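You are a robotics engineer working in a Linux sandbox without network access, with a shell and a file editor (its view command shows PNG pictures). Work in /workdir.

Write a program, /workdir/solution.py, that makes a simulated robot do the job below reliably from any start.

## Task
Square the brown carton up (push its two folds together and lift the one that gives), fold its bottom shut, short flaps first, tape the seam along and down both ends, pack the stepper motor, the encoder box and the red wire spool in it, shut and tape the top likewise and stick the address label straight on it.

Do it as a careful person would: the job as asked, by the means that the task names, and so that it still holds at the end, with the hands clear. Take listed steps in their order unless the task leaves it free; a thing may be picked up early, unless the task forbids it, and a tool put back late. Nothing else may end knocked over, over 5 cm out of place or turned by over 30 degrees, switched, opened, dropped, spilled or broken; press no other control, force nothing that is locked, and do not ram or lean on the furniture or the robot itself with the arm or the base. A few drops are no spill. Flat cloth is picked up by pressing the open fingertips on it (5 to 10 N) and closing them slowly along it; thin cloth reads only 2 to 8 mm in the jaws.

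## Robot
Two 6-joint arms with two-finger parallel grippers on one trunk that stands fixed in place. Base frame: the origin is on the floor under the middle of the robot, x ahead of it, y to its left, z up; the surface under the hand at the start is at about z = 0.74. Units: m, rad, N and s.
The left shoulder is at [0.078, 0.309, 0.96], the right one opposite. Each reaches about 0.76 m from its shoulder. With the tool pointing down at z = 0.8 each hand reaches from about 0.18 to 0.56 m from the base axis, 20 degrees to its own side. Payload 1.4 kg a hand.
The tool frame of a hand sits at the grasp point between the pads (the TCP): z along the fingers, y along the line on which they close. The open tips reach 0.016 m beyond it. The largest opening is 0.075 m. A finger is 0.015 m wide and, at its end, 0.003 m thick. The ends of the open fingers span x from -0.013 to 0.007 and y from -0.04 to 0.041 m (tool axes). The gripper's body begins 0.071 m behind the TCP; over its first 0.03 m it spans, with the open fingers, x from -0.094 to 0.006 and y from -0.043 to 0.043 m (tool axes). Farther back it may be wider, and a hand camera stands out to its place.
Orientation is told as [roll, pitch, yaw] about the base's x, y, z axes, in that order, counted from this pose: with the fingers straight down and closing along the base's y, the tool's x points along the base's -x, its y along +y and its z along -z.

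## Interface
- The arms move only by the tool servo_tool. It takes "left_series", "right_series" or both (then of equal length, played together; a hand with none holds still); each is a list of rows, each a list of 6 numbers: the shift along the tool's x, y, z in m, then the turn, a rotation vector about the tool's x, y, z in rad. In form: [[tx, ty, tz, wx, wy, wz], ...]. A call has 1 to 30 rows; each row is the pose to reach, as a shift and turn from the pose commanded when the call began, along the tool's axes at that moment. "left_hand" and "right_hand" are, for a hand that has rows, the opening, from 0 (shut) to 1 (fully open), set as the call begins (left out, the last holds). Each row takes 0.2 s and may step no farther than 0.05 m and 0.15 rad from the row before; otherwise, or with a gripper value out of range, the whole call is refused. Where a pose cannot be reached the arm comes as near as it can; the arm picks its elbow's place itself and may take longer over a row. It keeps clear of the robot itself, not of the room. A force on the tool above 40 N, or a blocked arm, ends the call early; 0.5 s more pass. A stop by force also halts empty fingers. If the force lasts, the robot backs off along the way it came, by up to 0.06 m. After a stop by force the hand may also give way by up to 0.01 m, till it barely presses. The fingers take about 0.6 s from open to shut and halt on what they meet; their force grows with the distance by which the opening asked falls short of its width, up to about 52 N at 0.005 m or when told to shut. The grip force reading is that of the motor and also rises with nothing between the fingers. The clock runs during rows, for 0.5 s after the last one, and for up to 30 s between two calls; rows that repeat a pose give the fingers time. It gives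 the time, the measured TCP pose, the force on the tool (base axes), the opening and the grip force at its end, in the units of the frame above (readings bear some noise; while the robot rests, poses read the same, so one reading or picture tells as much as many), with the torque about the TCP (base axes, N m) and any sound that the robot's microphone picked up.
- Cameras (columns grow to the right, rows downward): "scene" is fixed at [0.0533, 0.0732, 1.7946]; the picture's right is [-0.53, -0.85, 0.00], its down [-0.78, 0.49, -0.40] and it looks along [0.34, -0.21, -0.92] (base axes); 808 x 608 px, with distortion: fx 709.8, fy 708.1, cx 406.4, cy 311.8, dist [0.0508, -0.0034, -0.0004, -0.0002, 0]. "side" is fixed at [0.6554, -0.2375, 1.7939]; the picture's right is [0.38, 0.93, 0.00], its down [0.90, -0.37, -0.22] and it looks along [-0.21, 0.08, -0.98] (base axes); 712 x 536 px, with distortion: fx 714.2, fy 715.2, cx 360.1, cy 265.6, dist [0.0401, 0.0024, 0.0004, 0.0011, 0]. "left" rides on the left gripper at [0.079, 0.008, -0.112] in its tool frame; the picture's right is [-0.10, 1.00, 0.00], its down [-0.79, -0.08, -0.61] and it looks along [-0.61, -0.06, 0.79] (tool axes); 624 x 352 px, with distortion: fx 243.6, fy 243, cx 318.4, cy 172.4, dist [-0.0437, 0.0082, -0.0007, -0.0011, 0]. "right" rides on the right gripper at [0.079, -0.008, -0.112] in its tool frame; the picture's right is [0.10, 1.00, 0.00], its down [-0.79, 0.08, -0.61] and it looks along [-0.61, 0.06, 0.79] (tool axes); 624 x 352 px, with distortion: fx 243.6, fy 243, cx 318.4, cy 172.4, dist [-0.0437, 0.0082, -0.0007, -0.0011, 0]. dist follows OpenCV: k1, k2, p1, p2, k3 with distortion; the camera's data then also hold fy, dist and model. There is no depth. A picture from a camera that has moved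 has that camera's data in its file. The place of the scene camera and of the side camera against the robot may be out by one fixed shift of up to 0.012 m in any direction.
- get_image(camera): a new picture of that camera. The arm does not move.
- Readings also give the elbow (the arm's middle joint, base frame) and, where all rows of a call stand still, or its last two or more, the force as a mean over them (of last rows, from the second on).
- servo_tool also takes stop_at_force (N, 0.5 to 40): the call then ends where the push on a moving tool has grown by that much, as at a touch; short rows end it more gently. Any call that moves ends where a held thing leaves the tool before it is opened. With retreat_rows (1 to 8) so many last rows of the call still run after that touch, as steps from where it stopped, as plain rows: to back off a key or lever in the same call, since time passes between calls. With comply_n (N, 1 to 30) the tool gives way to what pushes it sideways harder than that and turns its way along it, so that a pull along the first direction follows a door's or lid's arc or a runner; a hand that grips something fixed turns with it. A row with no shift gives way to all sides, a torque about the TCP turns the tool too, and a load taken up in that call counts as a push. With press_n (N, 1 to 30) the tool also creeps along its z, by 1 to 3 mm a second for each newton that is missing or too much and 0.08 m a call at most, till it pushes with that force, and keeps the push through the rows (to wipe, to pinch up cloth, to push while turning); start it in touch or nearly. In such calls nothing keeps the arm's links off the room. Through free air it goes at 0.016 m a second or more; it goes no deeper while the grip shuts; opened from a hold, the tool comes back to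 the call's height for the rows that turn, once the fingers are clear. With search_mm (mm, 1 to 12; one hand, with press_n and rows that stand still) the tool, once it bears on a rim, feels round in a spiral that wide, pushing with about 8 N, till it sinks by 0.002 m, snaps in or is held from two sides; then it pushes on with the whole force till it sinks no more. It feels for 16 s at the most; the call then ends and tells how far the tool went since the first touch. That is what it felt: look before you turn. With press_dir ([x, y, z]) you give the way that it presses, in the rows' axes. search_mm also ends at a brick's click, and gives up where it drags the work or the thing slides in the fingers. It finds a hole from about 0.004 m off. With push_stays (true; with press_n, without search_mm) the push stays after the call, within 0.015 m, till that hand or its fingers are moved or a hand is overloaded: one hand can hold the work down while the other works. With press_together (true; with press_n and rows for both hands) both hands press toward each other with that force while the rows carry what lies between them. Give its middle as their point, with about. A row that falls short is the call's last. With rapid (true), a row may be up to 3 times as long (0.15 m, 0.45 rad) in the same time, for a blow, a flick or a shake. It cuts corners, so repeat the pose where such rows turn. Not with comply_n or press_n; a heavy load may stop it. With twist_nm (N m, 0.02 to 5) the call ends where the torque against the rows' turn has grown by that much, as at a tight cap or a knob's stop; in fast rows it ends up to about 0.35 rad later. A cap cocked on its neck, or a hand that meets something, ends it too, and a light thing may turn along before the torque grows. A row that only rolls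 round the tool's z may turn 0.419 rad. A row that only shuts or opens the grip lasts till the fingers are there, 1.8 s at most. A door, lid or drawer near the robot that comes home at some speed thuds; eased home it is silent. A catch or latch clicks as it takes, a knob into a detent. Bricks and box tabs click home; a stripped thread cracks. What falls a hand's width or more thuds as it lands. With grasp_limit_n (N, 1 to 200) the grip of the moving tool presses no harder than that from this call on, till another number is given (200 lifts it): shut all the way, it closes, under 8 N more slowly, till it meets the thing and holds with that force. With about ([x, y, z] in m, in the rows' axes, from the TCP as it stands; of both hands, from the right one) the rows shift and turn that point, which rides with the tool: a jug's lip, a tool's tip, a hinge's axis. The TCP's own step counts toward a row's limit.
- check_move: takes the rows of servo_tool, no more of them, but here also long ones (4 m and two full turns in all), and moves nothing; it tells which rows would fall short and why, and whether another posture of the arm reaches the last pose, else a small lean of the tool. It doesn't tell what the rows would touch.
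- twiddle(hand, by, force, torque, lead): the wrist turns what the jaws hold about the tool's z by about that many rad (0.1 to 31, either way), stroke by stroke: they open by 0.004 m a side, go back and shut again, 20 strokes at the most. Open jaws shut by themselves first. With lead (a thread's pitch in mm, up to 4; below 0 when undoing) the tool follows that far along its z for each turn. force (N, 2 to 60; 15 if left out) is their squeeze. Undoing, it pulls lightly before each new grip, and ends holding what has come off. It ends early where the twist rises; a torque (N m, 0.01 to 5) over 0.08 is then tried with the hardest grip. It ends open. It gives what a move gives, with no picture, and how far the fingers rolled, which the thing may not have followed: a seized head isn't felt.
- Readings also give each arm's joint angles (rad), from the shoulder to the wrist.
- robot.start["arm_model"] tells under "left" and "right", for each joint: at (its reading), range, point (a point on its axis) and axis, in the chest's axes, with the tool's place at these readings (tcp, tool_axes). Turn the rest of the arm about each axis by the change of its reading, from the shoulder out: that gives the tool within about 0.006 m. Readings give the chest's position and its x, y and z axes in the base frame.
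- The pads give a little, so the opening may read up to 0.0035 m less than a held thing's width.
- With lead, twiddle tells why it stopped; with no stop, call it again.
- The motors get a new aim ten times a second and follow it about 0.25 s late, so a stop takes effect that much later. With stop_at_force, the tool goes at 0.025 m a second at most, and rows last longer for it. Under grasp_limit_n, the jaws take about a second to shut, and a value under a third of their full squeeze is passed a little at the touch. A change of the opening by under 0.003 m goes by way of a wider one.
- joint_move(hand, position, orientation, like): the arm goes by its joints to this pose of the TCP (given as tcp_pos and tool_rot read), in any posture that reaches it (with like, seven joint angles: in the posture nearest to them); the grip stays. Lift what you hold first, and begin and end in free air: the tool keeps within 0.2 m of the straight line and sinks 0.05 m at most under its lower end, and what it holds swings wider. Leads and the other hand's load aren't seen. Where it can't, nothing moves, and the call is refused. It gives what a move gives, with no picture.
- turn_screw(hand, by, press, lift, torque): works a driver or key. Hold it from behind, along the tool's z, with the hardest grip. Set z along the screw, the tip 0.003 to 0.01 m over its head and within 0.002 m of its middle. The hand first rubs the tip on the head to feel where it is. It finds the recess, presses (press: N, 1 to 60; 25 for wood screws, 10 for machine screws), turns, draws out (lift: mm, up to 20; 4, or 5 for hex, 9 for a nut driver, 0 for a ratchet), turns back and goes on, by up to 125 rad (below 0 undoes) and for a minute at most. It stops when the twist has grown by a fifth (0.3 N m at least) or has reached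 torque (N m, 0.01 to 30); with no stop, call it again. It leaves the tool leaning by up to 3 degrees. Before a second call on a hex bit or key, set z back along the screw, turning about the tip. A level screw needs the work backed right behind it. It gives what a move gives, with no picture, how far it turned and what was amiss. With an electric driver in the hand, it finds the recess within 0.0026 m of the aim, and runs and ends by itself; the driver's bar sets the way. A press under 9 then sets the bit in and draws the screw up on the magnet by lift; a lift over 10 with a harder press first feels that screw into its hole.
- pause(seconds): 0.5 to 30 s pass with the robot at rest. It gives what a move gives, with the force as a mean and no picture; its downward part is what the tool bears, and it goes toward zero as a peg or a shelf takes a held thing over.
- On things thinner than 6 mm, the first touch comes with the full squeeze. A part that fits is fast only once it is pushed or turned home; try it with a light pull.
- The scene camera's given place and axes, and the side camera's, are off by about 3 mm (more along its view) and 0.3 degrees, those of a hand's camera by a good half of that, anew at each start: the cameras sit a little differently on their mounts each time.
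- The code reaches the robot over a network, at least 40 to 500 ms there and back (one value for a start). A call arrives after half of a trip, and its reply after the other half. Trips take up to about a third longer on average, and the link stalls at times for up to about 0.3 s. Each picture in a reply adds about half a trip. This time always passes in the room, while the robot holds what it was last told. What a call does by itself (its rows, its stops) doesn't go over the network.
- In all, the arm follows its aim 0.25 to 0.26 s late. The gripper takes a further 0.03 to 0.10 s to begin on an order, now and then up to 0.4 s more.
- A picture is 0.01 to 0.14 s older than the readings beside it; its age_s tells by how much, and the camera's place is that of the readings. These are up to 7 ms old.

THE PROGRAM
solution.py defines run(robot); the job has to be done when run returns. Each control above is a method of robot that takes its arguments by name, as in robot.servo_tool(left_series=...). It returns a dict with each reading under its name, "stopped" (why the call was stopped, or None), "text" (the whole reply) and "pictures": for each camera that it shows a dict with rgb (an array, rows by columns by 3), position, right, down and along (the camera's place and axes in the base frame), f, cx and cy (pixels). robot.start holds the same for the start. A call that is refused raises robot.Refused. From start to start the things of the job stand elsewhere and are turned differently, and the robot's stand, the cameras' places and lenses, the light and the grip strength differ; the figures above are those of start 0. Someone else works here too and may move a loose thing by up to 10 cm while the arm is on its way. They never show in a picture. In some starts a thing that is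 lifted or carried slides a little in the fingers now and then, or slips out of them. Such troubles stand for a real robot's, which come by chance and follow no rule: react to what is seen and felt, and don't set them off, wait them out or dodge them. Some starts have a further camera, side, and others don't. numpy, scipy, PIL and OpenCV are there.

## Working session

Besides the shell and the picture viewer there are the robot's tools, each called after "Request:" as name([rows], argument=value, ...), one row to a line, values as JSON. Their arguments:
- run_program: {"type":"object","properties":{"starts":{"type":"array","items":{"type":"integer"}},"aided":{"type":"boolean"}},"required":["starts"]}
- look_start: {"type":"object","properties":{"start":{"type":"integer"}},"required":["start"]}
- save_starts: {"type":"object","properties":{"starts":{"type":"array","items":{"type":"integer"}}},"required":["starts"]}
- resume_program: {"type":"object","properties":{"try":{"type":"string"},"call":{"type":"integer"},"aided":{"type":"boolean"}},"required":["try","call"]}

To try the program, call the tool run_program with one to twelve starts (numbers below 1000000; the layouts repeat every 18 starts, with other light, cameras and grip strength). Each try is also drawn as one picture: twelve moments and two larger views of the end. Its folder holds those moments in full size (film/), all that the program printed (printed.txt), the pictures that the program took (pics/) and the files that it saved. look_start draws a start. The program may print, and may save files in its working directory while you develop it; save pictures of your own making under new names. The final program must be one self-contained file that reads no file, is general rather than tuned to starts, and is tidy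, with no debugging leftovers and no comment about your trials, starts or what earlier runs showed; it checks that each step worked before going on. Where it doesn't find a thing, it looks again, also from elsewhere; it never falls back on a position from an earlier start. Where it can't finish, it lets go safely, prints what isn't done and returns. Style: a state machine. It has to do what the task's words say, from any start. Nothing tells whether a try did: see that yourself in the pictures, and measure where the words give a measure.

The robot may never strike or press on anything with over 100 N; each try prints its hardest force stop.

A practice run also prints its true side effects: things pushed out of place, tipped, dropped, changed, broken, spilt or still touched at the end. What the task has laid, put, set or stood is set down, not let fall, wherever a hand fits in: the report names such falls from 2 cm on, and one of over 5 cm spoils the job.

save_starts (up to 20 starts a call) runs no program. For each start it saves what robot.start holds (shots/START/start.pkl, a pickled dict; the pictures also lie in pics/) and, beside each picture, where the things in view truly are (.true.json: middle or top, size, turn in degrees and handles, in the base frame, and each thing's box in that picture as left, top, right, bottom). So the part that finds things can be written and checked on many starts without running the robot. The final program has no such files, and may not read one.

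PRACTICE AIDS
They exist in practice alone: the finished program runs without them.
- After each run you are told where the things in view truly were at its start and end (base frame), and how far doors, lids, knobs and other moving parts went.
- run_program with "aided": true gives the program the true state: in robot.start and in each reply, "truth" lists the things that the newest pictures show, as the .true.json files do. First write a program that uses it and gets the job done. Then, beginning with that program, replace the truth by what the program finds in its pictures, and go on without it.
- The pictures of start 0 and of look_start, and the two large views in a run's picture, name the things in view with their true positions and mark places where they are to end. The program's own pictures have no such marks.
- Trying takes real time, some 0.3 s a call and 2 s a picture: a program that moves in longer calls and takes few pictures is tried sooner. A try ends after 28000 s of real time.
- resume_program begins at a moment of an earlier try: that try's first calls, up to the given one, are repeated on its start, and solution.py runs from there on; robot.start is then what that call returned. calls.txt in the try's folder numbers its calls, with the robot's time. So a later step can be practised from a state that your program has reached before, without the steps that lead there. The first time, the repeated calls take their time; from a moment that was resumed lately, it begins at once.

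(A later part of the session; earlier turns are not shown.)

Request:
run_program(starts=[7,8,9,11,12,13,14,15,16,17], aided=true)

```text
start 7: the program ran to its end; ended at 1375 s after 595 calls; force stops 0; side effects: none; picture: runs/050_start7/film.png
truly, at the start (base frame, m): brown carton middle [0.463, -0.17, 0.742], turned -53.0 degrees; stepper motor middle [0.362, 0.009, 0.77], turned -91.0 degrees; brown carton inside top [0.431, -0.194, 0.823], turned -53.0 degrees; encoder box middle [0.448, 0.041, 0.762], turned 127.0 degrees; red wire spool middle [0.569, 0.056, 0.759], turned -63.0 degrees; address label middle [0.615, -0.08, 0.815], turned -86.0 degrees; brown carton left bottom flap middle [0.379, -0.196, 0.748], turned to 0.0 degrees (shut 90.0, open 0.0); brown carton front bottom flap middle [0.394, -0.222, 0.742], turned to 0.0 degrees (shut 90.0, open 0.0); brown carton left wall middle [0.445, -0.146, 0.748], turned to 2.0 degrees (shut 90.0, open 0.0); brown carton left top flap middle [0.511, -0.097, 0.748], turned to 0.0 degrees (shut 90.0, open 0.0); brown carton back bottom flap middle [0.49, -0.35, 0.751], turned to 0.0 degrees (shut 90.0, open 0.0); brown carton front top flap middle [0.532, -0.118, 0.742], turned to 0.0 degrees (shut 90.0, open 0.0); brown carton back wall middle [0.559, -0.298, 0.751], turned to 178.0 degrees (shut 90.0, open 0.0); brown carton right bottom flap middle [0.511, -0.372, 0.745], turned to -0.0 degrees (shut 90.0, open 0.0); brown carton right wall middle [0.577, -0.322, 0.745], turned to 2.0 degrees (shut 90.0, open 0.0); brown carton back top flap middle [0.628, -0.246, 0.751], turned to 0.0 degrees (shut 90.0, open 0.0)
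truly, at the end (base frame, m): brown carton middle [0.501, -0.11, 0.787], turned -56.0 degrees; stepper motor middle [0.392, -0.091, 0.777], turned 114.0 degrees; brown carton inside top [0.434, -0.156, 0.748], turned -56.0 degrees; encoder box middle [0.465, -0.213, 0.77], turned 135.0 degrees; red wire spool middle [0.43, -0.146, 0.764], turned -48.0 degrees; address label middle [0.454, -0.108, 0.835], turned -150.0 degrees; red tape gun middle [0.509, -0.62, 0.769], turned 15.0 degrees; brown carton back wall middle [0.366, -0.202, 0.787], turned to 90.2 degrees (shut 90.0, open 0.0); brown carton back top flap middle [0.4, -0.179, 0.833], turned to 90.0 degrees (shut 90.0, open 0.0); brown carton right top flap middle [0.474, -0.215, 0.829], turned to 89.9 degrees (shut 90.0, open 0.0); brown carton right wall middle [0.497, -0.248, 0.787], turned to 89.8 degrees (shut 90.0, open 0.0); brown carton back bottom flap middle [0.4, -0.179, 0.742], turned to 90.0 degrees (shut 90.0, open 0.0); brown carton front top flap middle [0.468, -0.132, 0.833], turned to 90.2 degrees (shut 90.0, open 0.0)
truly, parts that move: brown carton left bottom flap turns from 90 (shut) to 0 (open) degrees: 0 at the start, 0 to 128.2 on the way, 89.7 at the end; brown carton front bottom flap turns from 90 (shut) to 0 (open) degrees: 0 at the start, -1.4 to 90.3 on the way, 90 at the end; brown carton left wall turns from 90 (shut) to 0 (open) degrees: 2 at the start, 2 to 135 on the way, 89.8 at the end; brown carton left top flap turns from 90 (shut) to 0 (open) degrees: 0 at the start, -76.6 to 118.2 on the way, 89.9 at the end; brown carton back bottom flap turns from 90 (shut) to 0 (open) degrees: 0 at the start, -1.5 to 90.3 on the way, 90 at the end; brown carton front top flap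 turns from 90 (shut) to 0 (open) degrees: 0 at the start, -4.3 to 90.3 on the way, 90.2 at the end; brown carton back wall turns from 90 (shut) to 0 (open) degrees: 178 at the start, 45 to 178 on the way, 90.2 at the end; brown carton right bottom flap turns from 90 (shut) to 0 (open) degrees: -0 at the start, -0.1 to 138.2 on the way, 89.7 at the end

start 8: the program ran to its end; ended at 1279 s after 574 calls; force stops 0; side effects: none; picture: runs/050_start8/film.png
truly, at the start (base frame, m): brown carton middle [0.511, -0.137, 0.742], turned -70.0 degrees; stepper motor middle [0.525, 0.07, 0.77], turned 166.0 degrees; brown carton inside top [0.474, -0.15, 0.823], turned -70.0 degrees; encoder box middle [0.482, 0.178, 0.762], turned -6.0 degrees; red wire spool middle [0.599, 0.172, 0.759], turned -170.0 degrees; address label middle [0.703, 0.131, 0.815], turned -113.0 degrees; brown carton left bottom flap middle [0.424, -0.136, 0.748], turned to 0.0 degrees (shut 90.0, open 0.0); brown carton front bottom flap middle [0.43, -0.166, 0.742], turned to 0.0 degrees (shut 90.0, open 0.0); brown carton left wall middle [0.501, -0.108, 0.748], turned to 2.0 degrees (shut 90.0, open 0.0); brown carton back bottom flap middle [0.484, -0.316, 0.751], turned to 0.0 degrees (shut 90.0, open 0.0); brown carton left top flap middle [0.579, -0.08, 0.748], turned to 0.0 degrees (shut 90.0, open 0.0); brown carton right bottom flap middle [0.498, -0.343, 0.745], turned to -0.0 degrees (shut 90.0, open 0.0); brown carton front top flap middle [0.593, -0.107, 0.742], turned to 0.0 degrees (shut 90.0, open 0.0); brown carton back wall middle [0.566, -0.287, 0.751], turned to 178.0 degrees (shut 90.0, open 0.0); brown carton right wall middle [0.576, -0.316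, 0.745], turned to 2.0 degrees (shut 90.0, open 0.0); brown carton back top flap middle [0.647, -0.258, 0.751], turned to 0.0 degrees (shut 90.0, open 0.0)
truly, at the end (base frame, m): brown carton middle [0.522, -0.106, 0.787], turned -51.0 degrees; stepper motor middle [0.407, -0.098, 0.777], turned 29.0 degrees; brown carton inside top [0.459, -0.157, 0.748], turned -51.0 degrees; encoder box middle [0.499, -0.204, 0.77], turned -31.0 degrees; red wire spool middle [0.443, -0.143, 0.765], turned -19.0 degrees; address label middle [0.466, -0.109, 0.835], turned -141.0 degrees; brown carton back wall middle [0.392, -0.204, 0.787], turned to 88.1 degrees (shut 90.0, open 0.0); brown carton back top flap middle [0.423, -0.179, 0.833], turned to 90.0 degrees (shut 90.0, open 0.0); brown carton right top flap middle [0.503, -0.209, 0.829], turned to 89.8 degrees (shut 90.0, open 0.0); brown carton right wall middle [0.527, -0.242, 0.787], turned to 91.9 degrees (shut 90.0, open 0.0); brown carton back bottom flap middle [0.423, -0.179, 0.742], turned to 90.0 degrees (shut 90.0, open 0.0); red tape gun middle [0.608, -0.521, 0.769], turned 11.0 degrees; brown carton left top flap middle [0.411, -0.101, 0.829], turned to 89.8 degrees (shut 90.0, open 0.0); brown carton front top flap middle [0.491, -0.131, 0.833], turned to 90.1 degrees (shut 90.0, open 0.0)
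truly, parts that move: brown carton left bottom flap turns from 90 (shut) to 0 (open) degrees: 0 at the start, 0 to 129.1 on the way, 89.7 at the end; brown carton front bottom flap turns from 90 (shut) to 0 (open) degrees: 0 at the start, 0 to 90.3 on the way, 90 at the end; brown carton left wall turns from 90 (shut) to 0 (open) degrees: 2 at the start, 2 to 135 on the way, 91.9 at the end; brown carton back bottom flap turns from 90 (shut) to 0 (open) degrees: 0 at the start, 0 to 90.3 on the way, 90 at the end; brown carton left top flap turns from 90 (shut) to 0 (open) degrees: 0 at the start, -79.2 to 117.5 on the way, 89.8 at the end; brown carton right bottom flap turns from 90 (shut) to 0 (open) degrees: -0 at the start, -0 to 138.7 on the way, 89.7 at the end; brown carton front top flap turns from 90 (shut) to 0 (open) degrees: 0 at the start, -1.6 to 90.3 on the way, 90.1 at the end; brown carton back wall turns from 90 (shut) to 0 (open) degrees: 178 at the start, 45 to 178 on the way, 88.1 at the end

start 9: the program ran to its end; ended at 1074 s after 484 calls; force stops 0; side effects: none; picture: runs/050_start9/film.png
truly, at the start (base frame, m): brown carton middle [0.445, -0.132, 0.742], turned -93.0 degrees; stepper motor middle [0.292, 0.22, 0.77], turned 103.0 degrees; brown carton inside top [0.405, -0.13, 0.823], turned -93.0 degrees; encoder box middle [0.417, 0.087, 0.762], turned -56.0 degrees; red wire spool middle [0.305, 0.139, 0.759], turned -20.0 degrees; address label middle [0.563, 0.111, 0.815], turned -90.0 degrees; brown carton front bottom flap middle [0.358, -0.128, 0.742], turned to 0.0 degrees (shut 90.0, open 0.0); brown carton left bottom flap middle [0.364, -0.098, 0.748], turned to 0.0 degrees (shut 90.0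, open 0.0); brown carton back bottom flap middle [0.351, -0.288, 0.751], turned to 0.0 degrees (shut 90.0, open 0.0); brown carton left wall middle [0.446, -0.102, 0.748], turned to 2.0 degrees (shut 90.0, open 0.0); brown carton right bottom flap middle [0.353, -0.318, 0.745], turned to -0.0 degrees (shut 90.0, open 0.0); brown carton back wall middle [0.437, -0.292, 0.751], turned to 178.0 degrees (shut 90.0, open 0.0); brown carton right wall middle [0.436, -0.322, 0.745], turned to 2.0 degrees (shut 90.0, open 0.0); brown carton left top flap middle [0.528, -0.106, 0.748], turned to 0.0 degrees (shut 90.0, open 0.0); brown carton front top flap middle [0.531, -0.136, 0.742], turned to 0.0 degrees (shut 90.0, open 0.0); brown carton back top flap middle [0.523, -0.296, 0.751], turned to 0.0 degrees (shut 90.0, open 0.0)
truly, at the end (base frame, m): brown carton middle [0.507, -0.105, 0.787], turned -54.0 degrees; stepper motor middle [0.401, -0.098, 0.777], turned 115.0 degrees; brown carton inside top [0.44, -0.153, 0.748], turned -54.0 degrees; encoder box middle [0.472, -0.213, 0.77], turned -45.0 degrees; red wire spool middle [0.436, -0.146, 0.764], turned 173.0 degrees; address label middle [0.459, -0.112, 0.835], turned -143.0 degrees; red tape gun middle [0.466, -0.52, 0.769], turned 19.0 degrees; brown carton back wall middle [0.376, -0.205, 0.787], turned to 91.5 degrees (shut 90.0, open 0.0); brown carton back top flap middle [0.409, -0.181, 0.833], turned to 90.0 degrees (shut 90.0, open 0.0); brown carton right top flap middle [0.483, -0.213, 0.829], turned to 89.9 degrees (shut 90.0, open 0.0); brown carton right wall middle [0.507, -0.245, 0.787], turned to 88.5 degrees (shut 90.0, open 0.0); brown carton back bottom flap middle [0.409, -0.181, 0.742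], turned to 90.0 degrees (shut 90.0, open 0.0); brown carton front top flap middle [0.474, -0.129, 0.833], turned to 90.2 degrees (shut 90.0, open 0.0); brown carton left top flap middle [0.4, -0.097, 0.829], turned to 89.9 degrees (shut 90.0, open 0.0)
truly, parts that move: brown carton front bottom flap turns from 90 (shut) to 0 (open) degrees: 0 at the start, 0 to 90.3 on the way, 90 at the end; brown carton left bottom flap turns from 90 (shut) to 0 (open) degrees: 0 at the start, 0 to 129.9 on the way, 89.7 at the end; brown carton back bottom flap turns from 90 (shut) to 0 (open) degrees: 0 at the start, -1.6 to 90.3 on the way, 90 at the end; brown carton left wall turns from 90 (shut) to 0 (open) degrees: 2 at the start, 2 to 135 on the way, 88.5 at the end; brown carton right bottom flap turns from 90 (shut) to 0 (open) degrees: -0 at the start, -0 to 136.9 on the way, 89.7 at the end; brown carton back wall turns from 90 (shut) to 0 (open) degrees: 178 at the start, 45 to 178 on the way, 91.5 at the end; brown carton right wall turns from 90 (shut) to 0 (open) degrees: 2 at the start, 2 to 135 on the way, 88.5 at the end; brown carton left top flap turns from 90 (shut) to 0 (open) degrees: 0 at the start, -76.4 to 114.3 on the way, 89.9 at the end

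start 11: the program ran to its end; ended at 1481 s after 714 calls; force stops 0; side effects: none; picture: runs/050_start11/film.png
truly, at the start (base frame, m): brown carton middle [0.315, -0.195, 0.742], turned 0.0 degrees; stepper motor middle [0.415, -0.026, 0.77], turned 58.0 degrees; brown carton inside top [0.315, -0.235, 0.823], turned 0.0 degrees; encoder box middle [0.273, 0.139, 0.762], turned -104.0 degrees; red wire spool middle [0.32, 0.009, 0.759], turned -23.0 degrees; address label middle [0.483, 0.118, 0.815], turned -77.0 degrees; brown carton left wall middle [0.285, -0.195, 0.748], turned to 2.0 degrees (shut 90.0, open 0.0); brown carton left top flap middle [0.286, -0.113, 0.748], turned to 0.0 degrees (shut 90.0, open 0.0); brown carton left bottom flap middle [0.284, -0.277, 0.748], turned to 0.0 degrees (shut 90.0, open 0.0); brown carton front top flap middle [0.316, -0.109, 0.742], turned to 0.0 degrees (shut 90.0, open 0.0); brown carton front bottom flap middle [0.314, -0.282, 0.742], turned to 0.1 degrees (shut 90.0, open 0.0); brown carton back wall middle [0.475, -0.197, 0.751], turned to 178.0 degrees (shut 90.0, open 0.0); brown carton back top flap middle [0.476, -0.11, 0.751], turned to 0.0 degrees (shut 90.0, open 0.0); brown carton back bottom flap middle [0.474, -0.283, 0.751], turned to 0.0 degrees (shut 90.0, open 0.0); brown carton right top flap middle [0.506, -0.114, 0.745], turned to 0.3 degrees (shut 90.0, open 0.0); brown carton right bottom flap middle [0.504, -0.279, 0.745], turned to 0.0 degrees (shut 90.0, open 0.0)
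truly, at the end (base frame, m): brown carton middle [0.459, -0.116, 0.787], turned -60.0 degrees; stepper motor middle [0.35, -0.092, 0.777], turned 106.0 degrees; brown carton inside top [0.388, -0.156, 0.748], turned -60.0 degrees; encoder box middle [0.417, -0.218, 0.77], turned -51.0 degrees; red wire spool middle [0.376, -0.137, 0.765], turned 120.0 degrees; address label middle [0.403, -0.111, 0.835], turned -151.0 degrees; red tape gun middle [0.417, -0.572, 0.769], turned 10.0 degrees; brown carton right top flap middle [0.424, -0.218, 0.829], turned to 90.0 degrees (shut 90.0, open 0.0); brown carton right wall middle [0.444, -0.254, 0.787], turned to 89.7 degrees (shut 90.0, open 0.0); brown carton back wall middle [0.317, -0.197, 0.787], turned to 90.3 degrees (shut 90.0, open 0.0); brown carton back top flap middle [0.353, -0.177, 0.833], turned to 90.1 degrees (shut 90.0, open 0.0); brown carton back bottom flap middle [0.353, -0.177, 0.742], turned to 90.0 degrees (shut 90.0, open 0.0); brown carton front top flap middle [0.424, -0.136, 0.833], turned to 90.2 degrees (shut 90.0, open 0.0); brown carton left top flap middle [0.353, -0.095, 0.829], turned to 90.0 degrees (shut 90.0, open 0.0)
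truly, parts that move: brown carton left wall turns from 90 (shut) to 0 (open) degrees: 2 at the start, 2 to 135 on the way, 89.7 at the end; brown carton left top flap turns from 90 (shut) to 0 (open) degrees: 0 at the start, -78 to 117.2 on the way, 90 at the end; brown carton left bottom flap turns from 90 (shut) to 0 (open) degrees: 0 at the start, 0 to 132.9 on the way, 89.7 at the end; brown carton front top flap turns from 90 (shut) to 0 (open) degrees: 0 at the start, -5.7 to 90.3 on the way, 90.2 at the end; brown carton front bottom flap turns from 90 (shut) to 0 (open) degrees: 0.1 at the start, 0.1 to 90.3 on the way, 90 at the end; brown carton back wall turns from 90 (shut) to 0 (open) degrees: 178 at the start, 45 to 178 on the way, 90.3 at the end; brown carton back top flap turns from 90 (shut) to 0 (open) degrees: 0 at the start, -0.5 to 90.3 on the way, 90.1 at the end; brown carton back bottom flap turns from 90 (shut) to 0 (open) degrees: 0 at the start, 0 to 90.3 on the way, 90 at the end

start 12: the program ran to its end; ended at 1060 s after 480 calls; force stops 0; side effects: none; picture: runs/050_start12/film.png
truly, at the start (base frame, m): brown carton middle [0.402, -0.271, 0.742], turned -92.0 degrees; stepper motor middle [0.625, -0.117, 0.77], turned -54.0 degrees; brown carton inside top [0.363, -0.27, 0.823], turned -92.0 degrees; encoder box middle [0.34, 0.026, 0.762], turned -14.0 degrees; red wire spool middle [0.429, -0.054, 0.759], turned 79.0 degrees; address label middle [0.569, 0.0, 0.815], turned -69.0 degrees; brown carton left bottom flap middle [0.321, -0.238, 0.748], turned to 0.0 degrees (shut 90.0, open 0.0); brown carton front bottom flap middle [0.316, -0.268, 0.742], turned to 0.0 degrees (shut 90.0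, open 0.0); brown carton left wall middle [0.403, -0.241, 0.748], turned to 2.0 degrees (shut 90.0, open 0.0); brown carton back bottom flap middle [0.311, -0.428, 0.751], turned to 0.0 degrees (shut 90.0, open 0.0); brown carton back wall middle [0.397, -0.431, 0.751], turned to 178.0 degrees (shut 90.0, open 0.0); brown carton left top flap middle [0.486, -0.243, 0.748], turned to 0.0 degrees (shut 90.0, open 0.0); brown carton front top flap middle [0.489, -0.274, 0.742], turned to 0.0 degrees (shut 90.0, open 0.0); brown carton back top flap middle [0.483, -0.433, 0.751], turned to 0.0 degrees (shut 90.0, open 0.0)
truly, at the end (base frame, m): brown carton middle [0.497, -0.107, 0.787], turned -56.0 degrees; stepper motor middle [0.387, -0.087, 0.777], turned 25.0 degrees; brown carton inside top [0.429, -0.152, 0.748], turned -56.0 degrees; encoder box middle [0.463, -0.215, 0.77], turned -46.0 degrees; red wire spool middle [0.424, -0.146, 0.764], turned -61.0 degrees; address label middle [0.569, 0.0, 0.815], turned -69.0 degrees; brown carton back wall middle [0.364, -0.201, 0.787], turned to 91.7 degrees (shut 90.0, open 0.0); brown carton back top flap middle [0.398, -0.179, 0.833], turned to 90.1 degrees (shut 90.0, open 0.0); red tape gun middle [0.502, -0.668, 0.769], turned 15.0 degrees; brown carton right top flap middle [0.469, -0.214, 0.829], turned to 90.0 degrees (shut 90.0, open 0.0); brown carton right wall middle [0.493, -0.247, 0.787], turned to 88.3 degrees (shut 90.0, open 0.0); brown carton back bottom flap middle [0.398, -0.179, 0.742], turned to 90.0 degrees (shut 90.0, open 0.0); brown carton front top flap middle [0.463, -0.129, 0.833], turned to 90.3 degrees (shut 90.0, open 0.0)
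truly, parts that move: brown carton left bottom flap turns from 90 (shut) to 0 (open) degrees: 0 at the start, 0 to 128.8 on the way, 89.7 at the end; brown carton front bottom flap turns from 90 (shut) to 0 (open) degrees: 0 at the start, 0 to 90.3 on the way, 90 at the end; brown carton left wall turns from 90 (shut) to 0 (open) degrees: 2 at the start, 2 to 135 on the way, 88.3 at the end; brown carton back bottom flap turns from 90 (shut) to 0 (open) degrees: 0 at the start, 0 to 90.3 on the way, 90 at the end; brown carton back wall turns from 90 (shut) to 0 (open) degrees: 178 at the start, 45 to 178 on the way, 91.7 at the end; brown carton left top flap turns from 90 (shut) to 0 (open) degrees: 0 at the start, -74.4 to 118.5 on the way, 90 at the end; brown carton front top flap turns from 90 (shut) to 0 (open) degrees: 0 at the start, -2.8 to 90.3 on the way, 90.3 at the end; brown carton back top flap turns from 90 (shut) to 0 (open) degrees: 0 at the start, 0 to 90.3 on the way, 90.1 at the end

start 13: the program ran to its end; ended at 1262 s after 555 calls; force stops 1, the hardest at 40 N; side effects: none; picture: runs/050_start13/film.png
truly, at the start (base frame, m): brown carton middle [0.411, -0.183, 0.742], turned -87.0 degrees; stepper motor middle [0.516, 0.013, 0.77], turned -65.0 degrees; brown carton inside top [0.371, -0.185, 0.823], turned -87.0 degrees; encoder box middle [0.559, 0.105, 0.762], turned 74.0 degrees; red wire spool middle [0.399, 0.015, 0.759], turned -20.0 degrees; address label middle [0.663, -0.031, 0.815], turned -88.0 degrees; brown carton left bottom flap middle [0.327, -0.158, 0.748], turned to 0.0 degrees (shut 90.0, open 0.0); brown carton front bottom flap middle [0.325, -0.188, 0.742], turned to 0.0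 degrees (shut 90.0, open 0.0); brown carton left wall middle [0.409, -0.153, 0.748], turned to 2.0 degrees (shut 90.0, open 0.0); brown carton back bottom flap middle [0.334, -0.348, 0.751], turned to 0.0 degrees (shut 90.0, open 0.0); brown carton left top flap middle [0.491, -0.148, 0.748], turned to 0.0 degrees (shut 90.0, open 0.0); brown carton back wall middle [0.421, -0.342, 0.751], turned to 178.0 degrees (shut 90.0, open 0.0); brown carton right bottom flap middle [0.34, -0.377, 0.745], turned to -0.0 degrees (shut 90.0, open 0.0); brown carton front top flap middle [0.497, -0.178, 0.742], turned to 0.0 degrees (shut 90.0, open 0.0); brown carton right wall middle [0.422, -0.373, 0.745], turned to 2.0 degrees (shut 90.0, open 0.0); brown carton back top flap middle [0.507, -0.337, 0.751], turned to 0.0 degrees (shut 90.0, open 0.0)
truly, at the end (base frame, m): brown carton middle [0.498, -0.106, 0.787], turned -56.0 degrees; stepper motor middle [0.381, -0.092, 0.777], turned 34.0 degrees; brown carton inside top [0.43, -0.151, 0.748], turned -56.0 degrees; encoder box middle [0.463, -0.215, 0.77], turned 134.0 degrees; red wire spool middle [0.419, -0.141, 0.765], turned 173.0 degrees; address label middle [0.447, -0.108, 0.835], turned -146.0 degrees; brown carton back wall middle [0.365, -0.202, 0.787], turned to 92.4 degrees (shut 90.0, open 0.0); brown carton back top flap middle [0.399, -0.18, 0.833], turned to 90.0 degrees (shut 90.0, open 0.0); brown carton right top flap middle [0.47, -0.214, 0.829], turned to 89.9 degrees (shut 90.0, open 0.0); brown carton right wall middle [0.494, -0.247, 0.787], turned to 87.6 degrees (shut 90.0, open 0.0); red tape gun middle [0.558, -0.618, 0.769], turned 20.0 degrees; brown carton back bottom flap middle [0.399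, -0.18, 0.742], turned to 90.0 degrees (shut 90.0, open 0.0); brown carton front top flap middle [0.464, -0.129, 0.833], turned to 90.2 degrees (shut 90.0, open 0.0)
truly, parts that move: brown carton left bottom flap turns from 90 (shut) to 0 (open) degrees: 0 at the start, 0 to 134.3 on the way, 89.7 at the end; brown carton front bottom flap turns from 90 (shut) to 0 (open) degrees: 0 at the start, 0 to 90.3 on the way, 90 at the end; brown carton left wall turns from 90 (shut) to 0 (open) degrees: 2 at the start, 2 to 135 on the way, 87.6 at the end; brown carton back bottom flap turns from 90 (shut) to 0 (open) degrees: 0 at the start, 0 to 90.3 on the way, 90 at the end; brown carton left top flap turns from 90 (shut) to 0 (open) degrees: 0 at the start, -89.4 to 118 on the way, 89.9 at the end; brown carton back wall turns from 90 (shut) to 0 (open) degrees: 178 at the start, 45 to 178 on the way, 92.4 at the end; brown carton right bottom flap turns from 90 (shut) to 0 (open) degrees: -0 at the start, -0 to 138.2 on the way, 89.7 at the end; brown carton front top flap turns from 90 (shut) to 0 (open) degrees: 0 at the start, -2.9 to 90.3 on the way, 90.2 at the end

start 14: the program ran to its end; ended at 1086 s after 533 calls; force stops 0; side effects: none; picture: runs/050_start14/film.png
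truly, at the start (base frame, m): brown carton middle [0.404, -0.212, 0.742], turned -76.0 degrees; stepper motor middle [0.295, -0.048, 0.77], turned -112.0 degrees; brown carton inside top [0.366, -0.222, 0.823], turned -76.0 degrees; encoder box middle [0.304, 0.111, 0.762], turned -91.0 degrees; red wire spool middle [0.437, 0.042, 0.759], turned 90.0 degrees; address label middle [0.542, 0.061, 0.815], turned -74.0 degrees; brown carton left bottom flap middle [0.317, -0.203, 0.748], turned to 0.0 degrees (shut 90.0, open 0.0); brown carton front bottom flap middle [0.321, -0.233, 0.742], turned to 0.0 degrees (shut 90.0, open 0.0); brown carton left wall middle [0.397, -0.183, 0.748], turned to 2.0 degrees (shut 90.0, open 0.0); brown carton left top flap middle [0.477, -0.163, 0.748], turned to 0.0 degrees (shut 90.0, open 0.0); brown carton back bottom flap middle [0.359, -0.388, 0.751], turned to 0.0 degrees (shut 90.0, open 0.0); brown carton front top flap middle [0.488, -0.192, 0.742], turned to 0.0 degrees (shut 90.0, open 0.0); brown carton back wall middle [0.443, -0.368, 0.751], turned to 178.0 degrees (shut 90.0, open 0.0); brown carton right bottom flap middle [0.37, -0.417, 0.745], turned to -0.0 degrees (shut 90.0, open 0.0); brown carton right wall middle [0.45, -0.397, 0.745], turned to 2.0 degrees (shut 90.0, open 0.0); brown carton back top flap middle [0.527, -0.347, 0.751], turned to 0.0 degrees (shut 90.0, open 0.0)
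truly, at the end (base frame, m): brown carton middle [0.497, -0.111, 0.787], turned -56.0 degrees; stepper motor middle [0.39, -0.093, 0.777], turned 23.0 degrees; brown carton inside top [0.429, -0.156, 0.748], turned -56.0 degrees; encoder box middle [0.465, -0.22, 0.77], turned -47.0 degrees; red wire spool middle [0.427, -0.15, 0.764], turned 97.0 degrees; address label middle [0.446, -0.117, 0.835], turned -151.0 degrees; red tape gun middle [0.461, -0.62, 0.769], turned 12.0 degrees; brown carton back wall middle [0.365, -0.207, 0.787], turned to 92.4 degrees (shut 90.0, open 0.0); brown carton back top flap middle [0.399, -0.184, 0.833], turned to 90.0 degrees (shut 90.0, open 0.0); brown carton right top flap middle [0.469, -0.219, 0.829], turned to 89.9 degrees (shut 90.0, open 0.0); brown carton right wall middle [0.493, -0.252, 0.787], turned to 87.6 degrees (shut 90.0, open 0.0); brown carton back bottom flap middle [0.399, -0.184, 0.742], turned to 90.0 degrees (shut 90.0, open 0.0); brown carton front top flap middle [0.463, -0.133, 0.833], turned to 90.2 degrees (shut 90.0, open 0.0)
truly, parts that move: brown carton left bottom flap turns from 90 (shut) to 0 (open) degrees: 0 at the start, 0 to 129 on the way, 89.7 at the end; brown carton front bottom flap turns from 90 (shut) to 0 (open) degrees: 0 at the start, 0 to 90.3 on the way, 90 at the end; brown carton left wall turns from 90 (shut) to 0 (open) degrees: 2 at the start, 2 to 135 on the way, 87.6 at the end; brown carton left top flap turns from 90 (shut) to 0 (open) degrees: 0 at the start, -72.1 to 118.2 on the way, 89.9 at the end; brown carton back bottom flap turns from 90 (shut) to 0 (open) degrees: 0 at the start, 0 to 90.3 on the way, 90 at the end; brown carton front top flap turns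 from 90 (shut) to 0 (open) degrees: 0 at the start, -2.8 to 90.3 on the way, 90.2 at the end; brown carton back wall turns from 90 (shut) to 0 (open) degrees: 178 at the start, 45 to 178 on the way, 92.4 at the end; brown carton right bottom flap turns from 90 (shut) to 0 (open) degrees: -0 at the start, -0.1 to 136.4 on the way, 89.7 at the end

start 15: the program ran to its end; ended at 1216 s after 489 calls; force stops 0; side effects: none; picture: runs/050_start15/film.png
truly, at the start (base frame, m): brown carton middle [0.423, -0.207, 0.742], turned -78.0 degrees; stepper motor middle [0.668, -0.087, 0.77], turned 89.0 degrees; brown carton inside top [0.384, -0.215, 0.823], turned -78.0 degrees; encoder box middle [0.528, -0.014, 0.762], turned -158.0 degrees; red wire spool middle [0.417, 0.067, 0.759], turned -119.0 degrees; address label middle [0.631, 0.049, 0.815], turned -76.0 degrees; brown carton left bottom flap middle [0.336, -0.194, 0.748], turned to 0.0 degrees (shut 90.0, open 0.0); brown carton front bottom flap middle [0.339, -0.224, 0.742], turned to 0.0 degrees (shut 90.0, open 0.0); brown carton left wall middle [0.417, -0.177, 0.748], turned to 2.0 degrees (shut 90.0, open 0.0); brown carton back bottom flap middle [0.371, -0.381, 0.751], turned to 0.0 degrees (shut 90.0, open 0.0); brown carton left top flap middle [0.498, -0.16, 0.748], turned to 0.0 degrees (shut 90.0, open 0.0); brown carton back wall middle [0.456, -0.363, 0.751], turned to 178.0 degrees (shut 90.0, open 0.0); brown carton front top flap middle [0.508, -0.189, 0.742], turned to 0.0 degrees (shut 90.0, open 0.0); brown carton right bottom flap middle [0.381, -0.409, 0.745], turned to -0.0 degrees (shut 90.0, open 0.0); brown carton right wall middle [0.462,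 -0.393, 0.745], turned to 2.0 degrees (shut 90.0, open 0.0); brown carton back top flap middle [0.54, -0.345, 0.751], turned to 0.0 degrees (shut 90.0, open 0.0)
truly, at the end (base frame, m): brown carton middle [0.501, -0.106, 0.787], turned -54.0 degrees; stepper motor middle [0.393, -0.087, 0.777], turned 143.0 degrees; brown carton inside top [0.435, -0.154, 0.748], turned -54.0 degrees; encoder box middle [0.469, -0.214, 0.77], turned 136.0 degrees; red wire spool middle [0.432, -0.146, 0.764], turned -43.0 degrees; address label middle [0.447, -0.113, 0.835], turned -149.0 degrees; brown carton back wall middle [0.373, -0.207, 0.787], turned to 92.4 degrees (shut 90.0, open 0.0); brown carton back top flap middle [0.406, -0.184, 0.833], turned to 90.0 degrees (shut 90.0, open 0.0); brown carton right top flap middle [0.478, -0.215, 0.829], turned to 89.9 degrees (shut 90.0, open 0.0); brown carton right wall middle [0.503, -0.247, 0.787], turned to 87.6 degrees (shut 90.0, open 0.0); red tape gun middle [0.557, -0.62, 0.769], turned 22.0 degrees; brown carton back bottom flap middle [0.406, -0.184, 0.742], turned to 90.0 degrees (shut 90.0, open 0.0); brown carton front top flap middle [0.468, -0.13, 0.833], turned to 90.2 degrees (shut 90.0, open 0.0)
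truly, parts that move: brown carton left bottom flap turns from 90 (shut) to 0 (open) degrees: 0 at the start, 0 to 132.1 on the way, 89.7 at the end; brown carton front bottom flap turns from 90 (shut) to 0 (open) degrees: 0 at the start, 0 to 90.3 on the way, 90 at the end; brown carton left wall turns from 90 (shut) to 0 (open) degrees: 2 at the start, 2 to 135 on the way, 87.6 at the end; brown carton back bottom flap turns from 90 (shut) to 0 (open) degrees: 0 at the start, 0 to 90.3 on the way, 90 at the end; brown carton left top flap turns from 90 (shut) to 0 (open) degrees: 0 at the start, -76.1 to 118.1 on the way, 89.9 at the end; brown carton back wall turns from 90 (shut) to 0 (open) degrees: 178 at the start, 45 to 178 on the way, 92.4 at the end; brown carton front top flap turns from 90 (shut) to 0 (open) degrees: 0 at the start, -3.2 to 90.3 on the way, 90.2 at the end; brown carton right bottom flap turns from 90 (shut) to 0 (open) degrees: -0 at the start, -0 to 136.5 on the way, 89.7 at the end

start 16: the program ran to its end; ended at 1217 s after 539 calls; force stops 2, the hardest at 40 N; side effects: none; picture: runs/050_start16/film.png
truly, at the start (base frame, m): brown carton middle [0.563, -0.174, 0.742], turned -110.0 degrees; stepper motor middle [0.453, 0.028, 0.77], turned 120.0 degrees; brown carton inside top [0.526, -0.161, 0.823], turned -110.0 degrees; encoder box middle [0.33, -0.117, 0.762], turned -124.0 degrees; red wire spool middle [0.346, 0.133, 0.759], turned 93.0 degrees; address label middle [0.58, 0.056, 0.815], turned -61.0 degrees; brown carton back bottom flap middle [0.428, -0.295, 0.751], turned to 0.0 degrees (shut 90.0, open 0.0); brown carton front bottom flap middle [0.482, -0.145, 0.742], turned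 to 0.0 degrees (shut 90.0, open 0.0); brown carton left bottom flap middle [0.496, -0.118, 0.748], turned to 0.0 degrees (shut 90.0, open 0.0); brown carton back wall middle [0.509, -0.324, 0.751], turned to 178.0 degrees (shut 90.0, open 0.0); brown carton left wall middle [0.574, -0.146, 0.748], turned to 2.0 degrees (shut 90.0, open 0.0); brown carton back top flap middle [0.591, -0.354, 0.751], turned to 0.0 degrees (shut 90.0, open 0.0); brown carton front top flap middle [0.645, -0.203, 0.742], turned to 0.0 degrees (shut 90.0, open 0.0); brown carton left top flap middle [0.651, -0.174, 0.748], turned to 0.0 degrees (shut 90.0, open 0.0); red tape gun middle [0.494, -0.561, 0.769], turned 10.0 degrees
truly, at the end (base frame, m): brown carton middle [0.502, -0.106, 0.787], turned -54.0 degrees; stepper motor middle [0.385, -0.098, 0.777], turned 126.0 degrees; brown carton inside top [0.436, -0.155, 0.748], turned -54.0 degrees; encoder box middle [0.466, -0.208, 0.77], turned 137.0 degrees; red wire spool middle [0.429, -0.144, 0.764], turned -137.0 degrees; address label middle [0.45, -0.11, 0.835], turned -144.0 degrees; red tape gun middle [0.511, -0.565, 0.769], turned 19.0 degrees; brown carton back wall middle [0.37, -0.203, 0.787], turned to 90.1 degrees (shut 90.0, open 0.0); brown carton back top flap middle [0.403, -0.179, 0.833], turned to 90.0 degrees (shut 90.0, open 0.0); brown carton right top flap middle [0.478, -0.212, 0.829], turned to 89.9 degrees (shut 90.0, open 0.0); brown carton right wall middle [0.502, -0.245, 0.787], turned to 89.9 degrees (shut 90.0, open 0.0); brown carton back bottom flap middle [0.403, -0.179, 0.742], turned to 90.0 degrees (shut 90.0, open 0.0); brown carton front top flap middle [0.469, -0.13, 0.833], turned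 to 90.2 degrees (shut 90.0, open 0.0); brown carton left top flap middle [0.394, -0.097, 0.829], turned to 89.9 degrees (shut 90.0, open 0.0)
truly, parts that move: brown carton back bottom flap turns from 90 (shut) to 0 (open) degrees: 0 at the start, 0 to 90.3 on the way, 90 at the end; brown carton front bottom flap turns from 90 (shut) to 0 (open) degrees: 0 at the start, -0.1 to 90.3 on the way, 90 at the end; brown carton left bottom flap turns from 90 (shut) to 0 (open) degrees: 0 at the start, 0 to 128.2 on the way, 89.7 at the end; brown carton back wall turns from 90 (shut) to 0 (open) degrees: 178 at the start, 45 to 178 on the way, 90.1 at the end; brown carton left wall turns from 90 (shut) to 0 (open) degrees: 2 at the start, 2 to 135 on the way, 89.9 at the end; brown carton back top flap turns from 90 (shut) to 0 (open) degrees: 0 at the start, 0 to 90.3 on the way, 90 at the end; brown carton front top flap turns from 90 (shut) to 0 (open) degrees: 0 at the start, -3.5 to 90.3 on the way, 90.2 at the end; brown carton left top flap turns from 90 (shut) to 0 (open) degrees: 0 at the start, -72.9 to 117.7 on the way, 89.9 at the end

start 17: the program ran to its end; ended at 1392 s after 654 calls; force stops 0; side effects: none; picture: runs/050_start17/film.png
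truly, at the start (base frame, m): brown carton middle [0.433, -0.271, 0.742], turned -92.0 degrees; stepper motor middle [0.468, -0.033, 0.77], turned 161.0 degrees; brown carton inside top [0.393, -0.269, 0.823], turned -92.0 degrees; encoder box middle [0.378, -0.033, 0.762], turned 1.0 degrees; red wire spool middle [0.334, -0.102, 0.759], turned -93.0 degrees; address label middle [0.565, 0.02, 0.815], turned -101.0 degrees; brown carton left bottom flap middle [0.352, -0.238, 0.748], turned to 0.0 degrees (shut 90.0, open 0.0); brown carton front bottom flap middle [0.347, -0.268, 0.742], turned to 0.0 degrees (shut 90.0, open 0.0); brown carton left wall middle [0.434, -0.241, 0.748], turned to 2.0 degrees (shut 90.0, open 0.0); brown carton back bottom flap middle [0.341, -0.428, 0.751], turned to 0.0 degrees (shut 90.0, open 0.0); brown carton right bottom flap middle [0.344, -0.458, 0.745], turned to -0.0 degrees (shut 90.0, open 0.0); brown carton back wall middle [0.427, -0.431, 0.751], turned to 178.0 degrees (shut 90.0, open 0.0); brown carton left top flap middle [0.516, -0.244, 0.748], turned to 0.0 degrees (shut 90.0, open 0.0); brown carton front top flap middle [0.519, -0.274, 0.742], turned to 0.0 degrees (shut 90.0, open 0.0); brown carton right wall middle [0.426, -0.461, 0.745], turned to 2.0 degrees (shut 90.0, open 0.0); brown carton back top flap middle [0.514, -0.434, 0.751], turned to 0.0 degrees (shut 90.0, open 0.0)
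truly, at the end (base frame, m): brown carton middle [0.499, -0.109, 0.787], turned -56.0 degrees; stepper motor middle [0.384, -0.107, 0.777], turned -65.0 degrees; brown carton inside top [0.432, -0.155, 0.748], turned -56.0 degrees; encoder box middle [0.461, -0.218, 0.77], turned -44.0 degrees; red wire spool middle [0.416, -0.149, 0.765], turned -1.0 degrees; address label middle [0.443, -0.113, 0.835], turned -148.0 degrees; red tape gun middle [0.457, -0.668, 0.769], turned 12.0 degrees; brown carton back wall middle [0.364, -0.202, 0.787], turned to 90.2 degrees (shut 90.0, open 0.0); brown carton back top flap middle [0.398, -0.179, 0.833], turned to 90.0 degrees (shut 90.0, open 0.0); brown carton right top flap middle [0.472, -0.214, 0.829], turned to 89.9 degrees (shut 90.0, open 0.0); brown carton right wall middle [0.495, -0.248, 0.787], turned to 89.8 degrees (shut 90.0, open 0.0); brown carton back bottom flap middle [0.398, -0.179, 0.742], turned to 90.0 degrees (shut 90.0, open 0.0); brown carton front top flap middle [0.466, -0.132, 0.833], turned to 90.2 degrees (shut 90.0, open 0.0)
truly, parts that move: brown carton left bottom flap turns from 90 (shut) to 0 (open) degrees: 0 at the start, 0 to 132 on the way, 89.7 at the end; brown carton front bottom flap turns from 90 (shut) to 0 (open) degrees: 0 at the start, 0 to 90.3 on the way, 90 at the end; brown carton left wall turns from 90 (shut) to 0 (open) degrees: 2 at the start, 2 to 135 on the way, 89.8 at the end; brown carton back bottom flap turns from 90 (shut) to 0 (open) degrees: 0 at the start, 0 to 90.3 on the way, 90 at the end; brown carton right bottom flap turns from 90 (shut) to 0 (open) degrees: -0 at the start, -0 to 136.6 on the way, 89.7 at the end; brown carton back wall turns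 from 90 (shut) to 0 (open) degrees: 178 at the start, 45 to 178 on the way, 90.2 at the end; brown carton left top flap turns from 90 (shut) to 0 (open) degrees: 0 at the start, -75.9 to 113.5 on the way, 89.9 at the end; brown carton front top flap turns from 90 (shut) to 0 (open) degrees: 0 at the start, -5.1 to 90.3 on the way, 90.2 at the end
```

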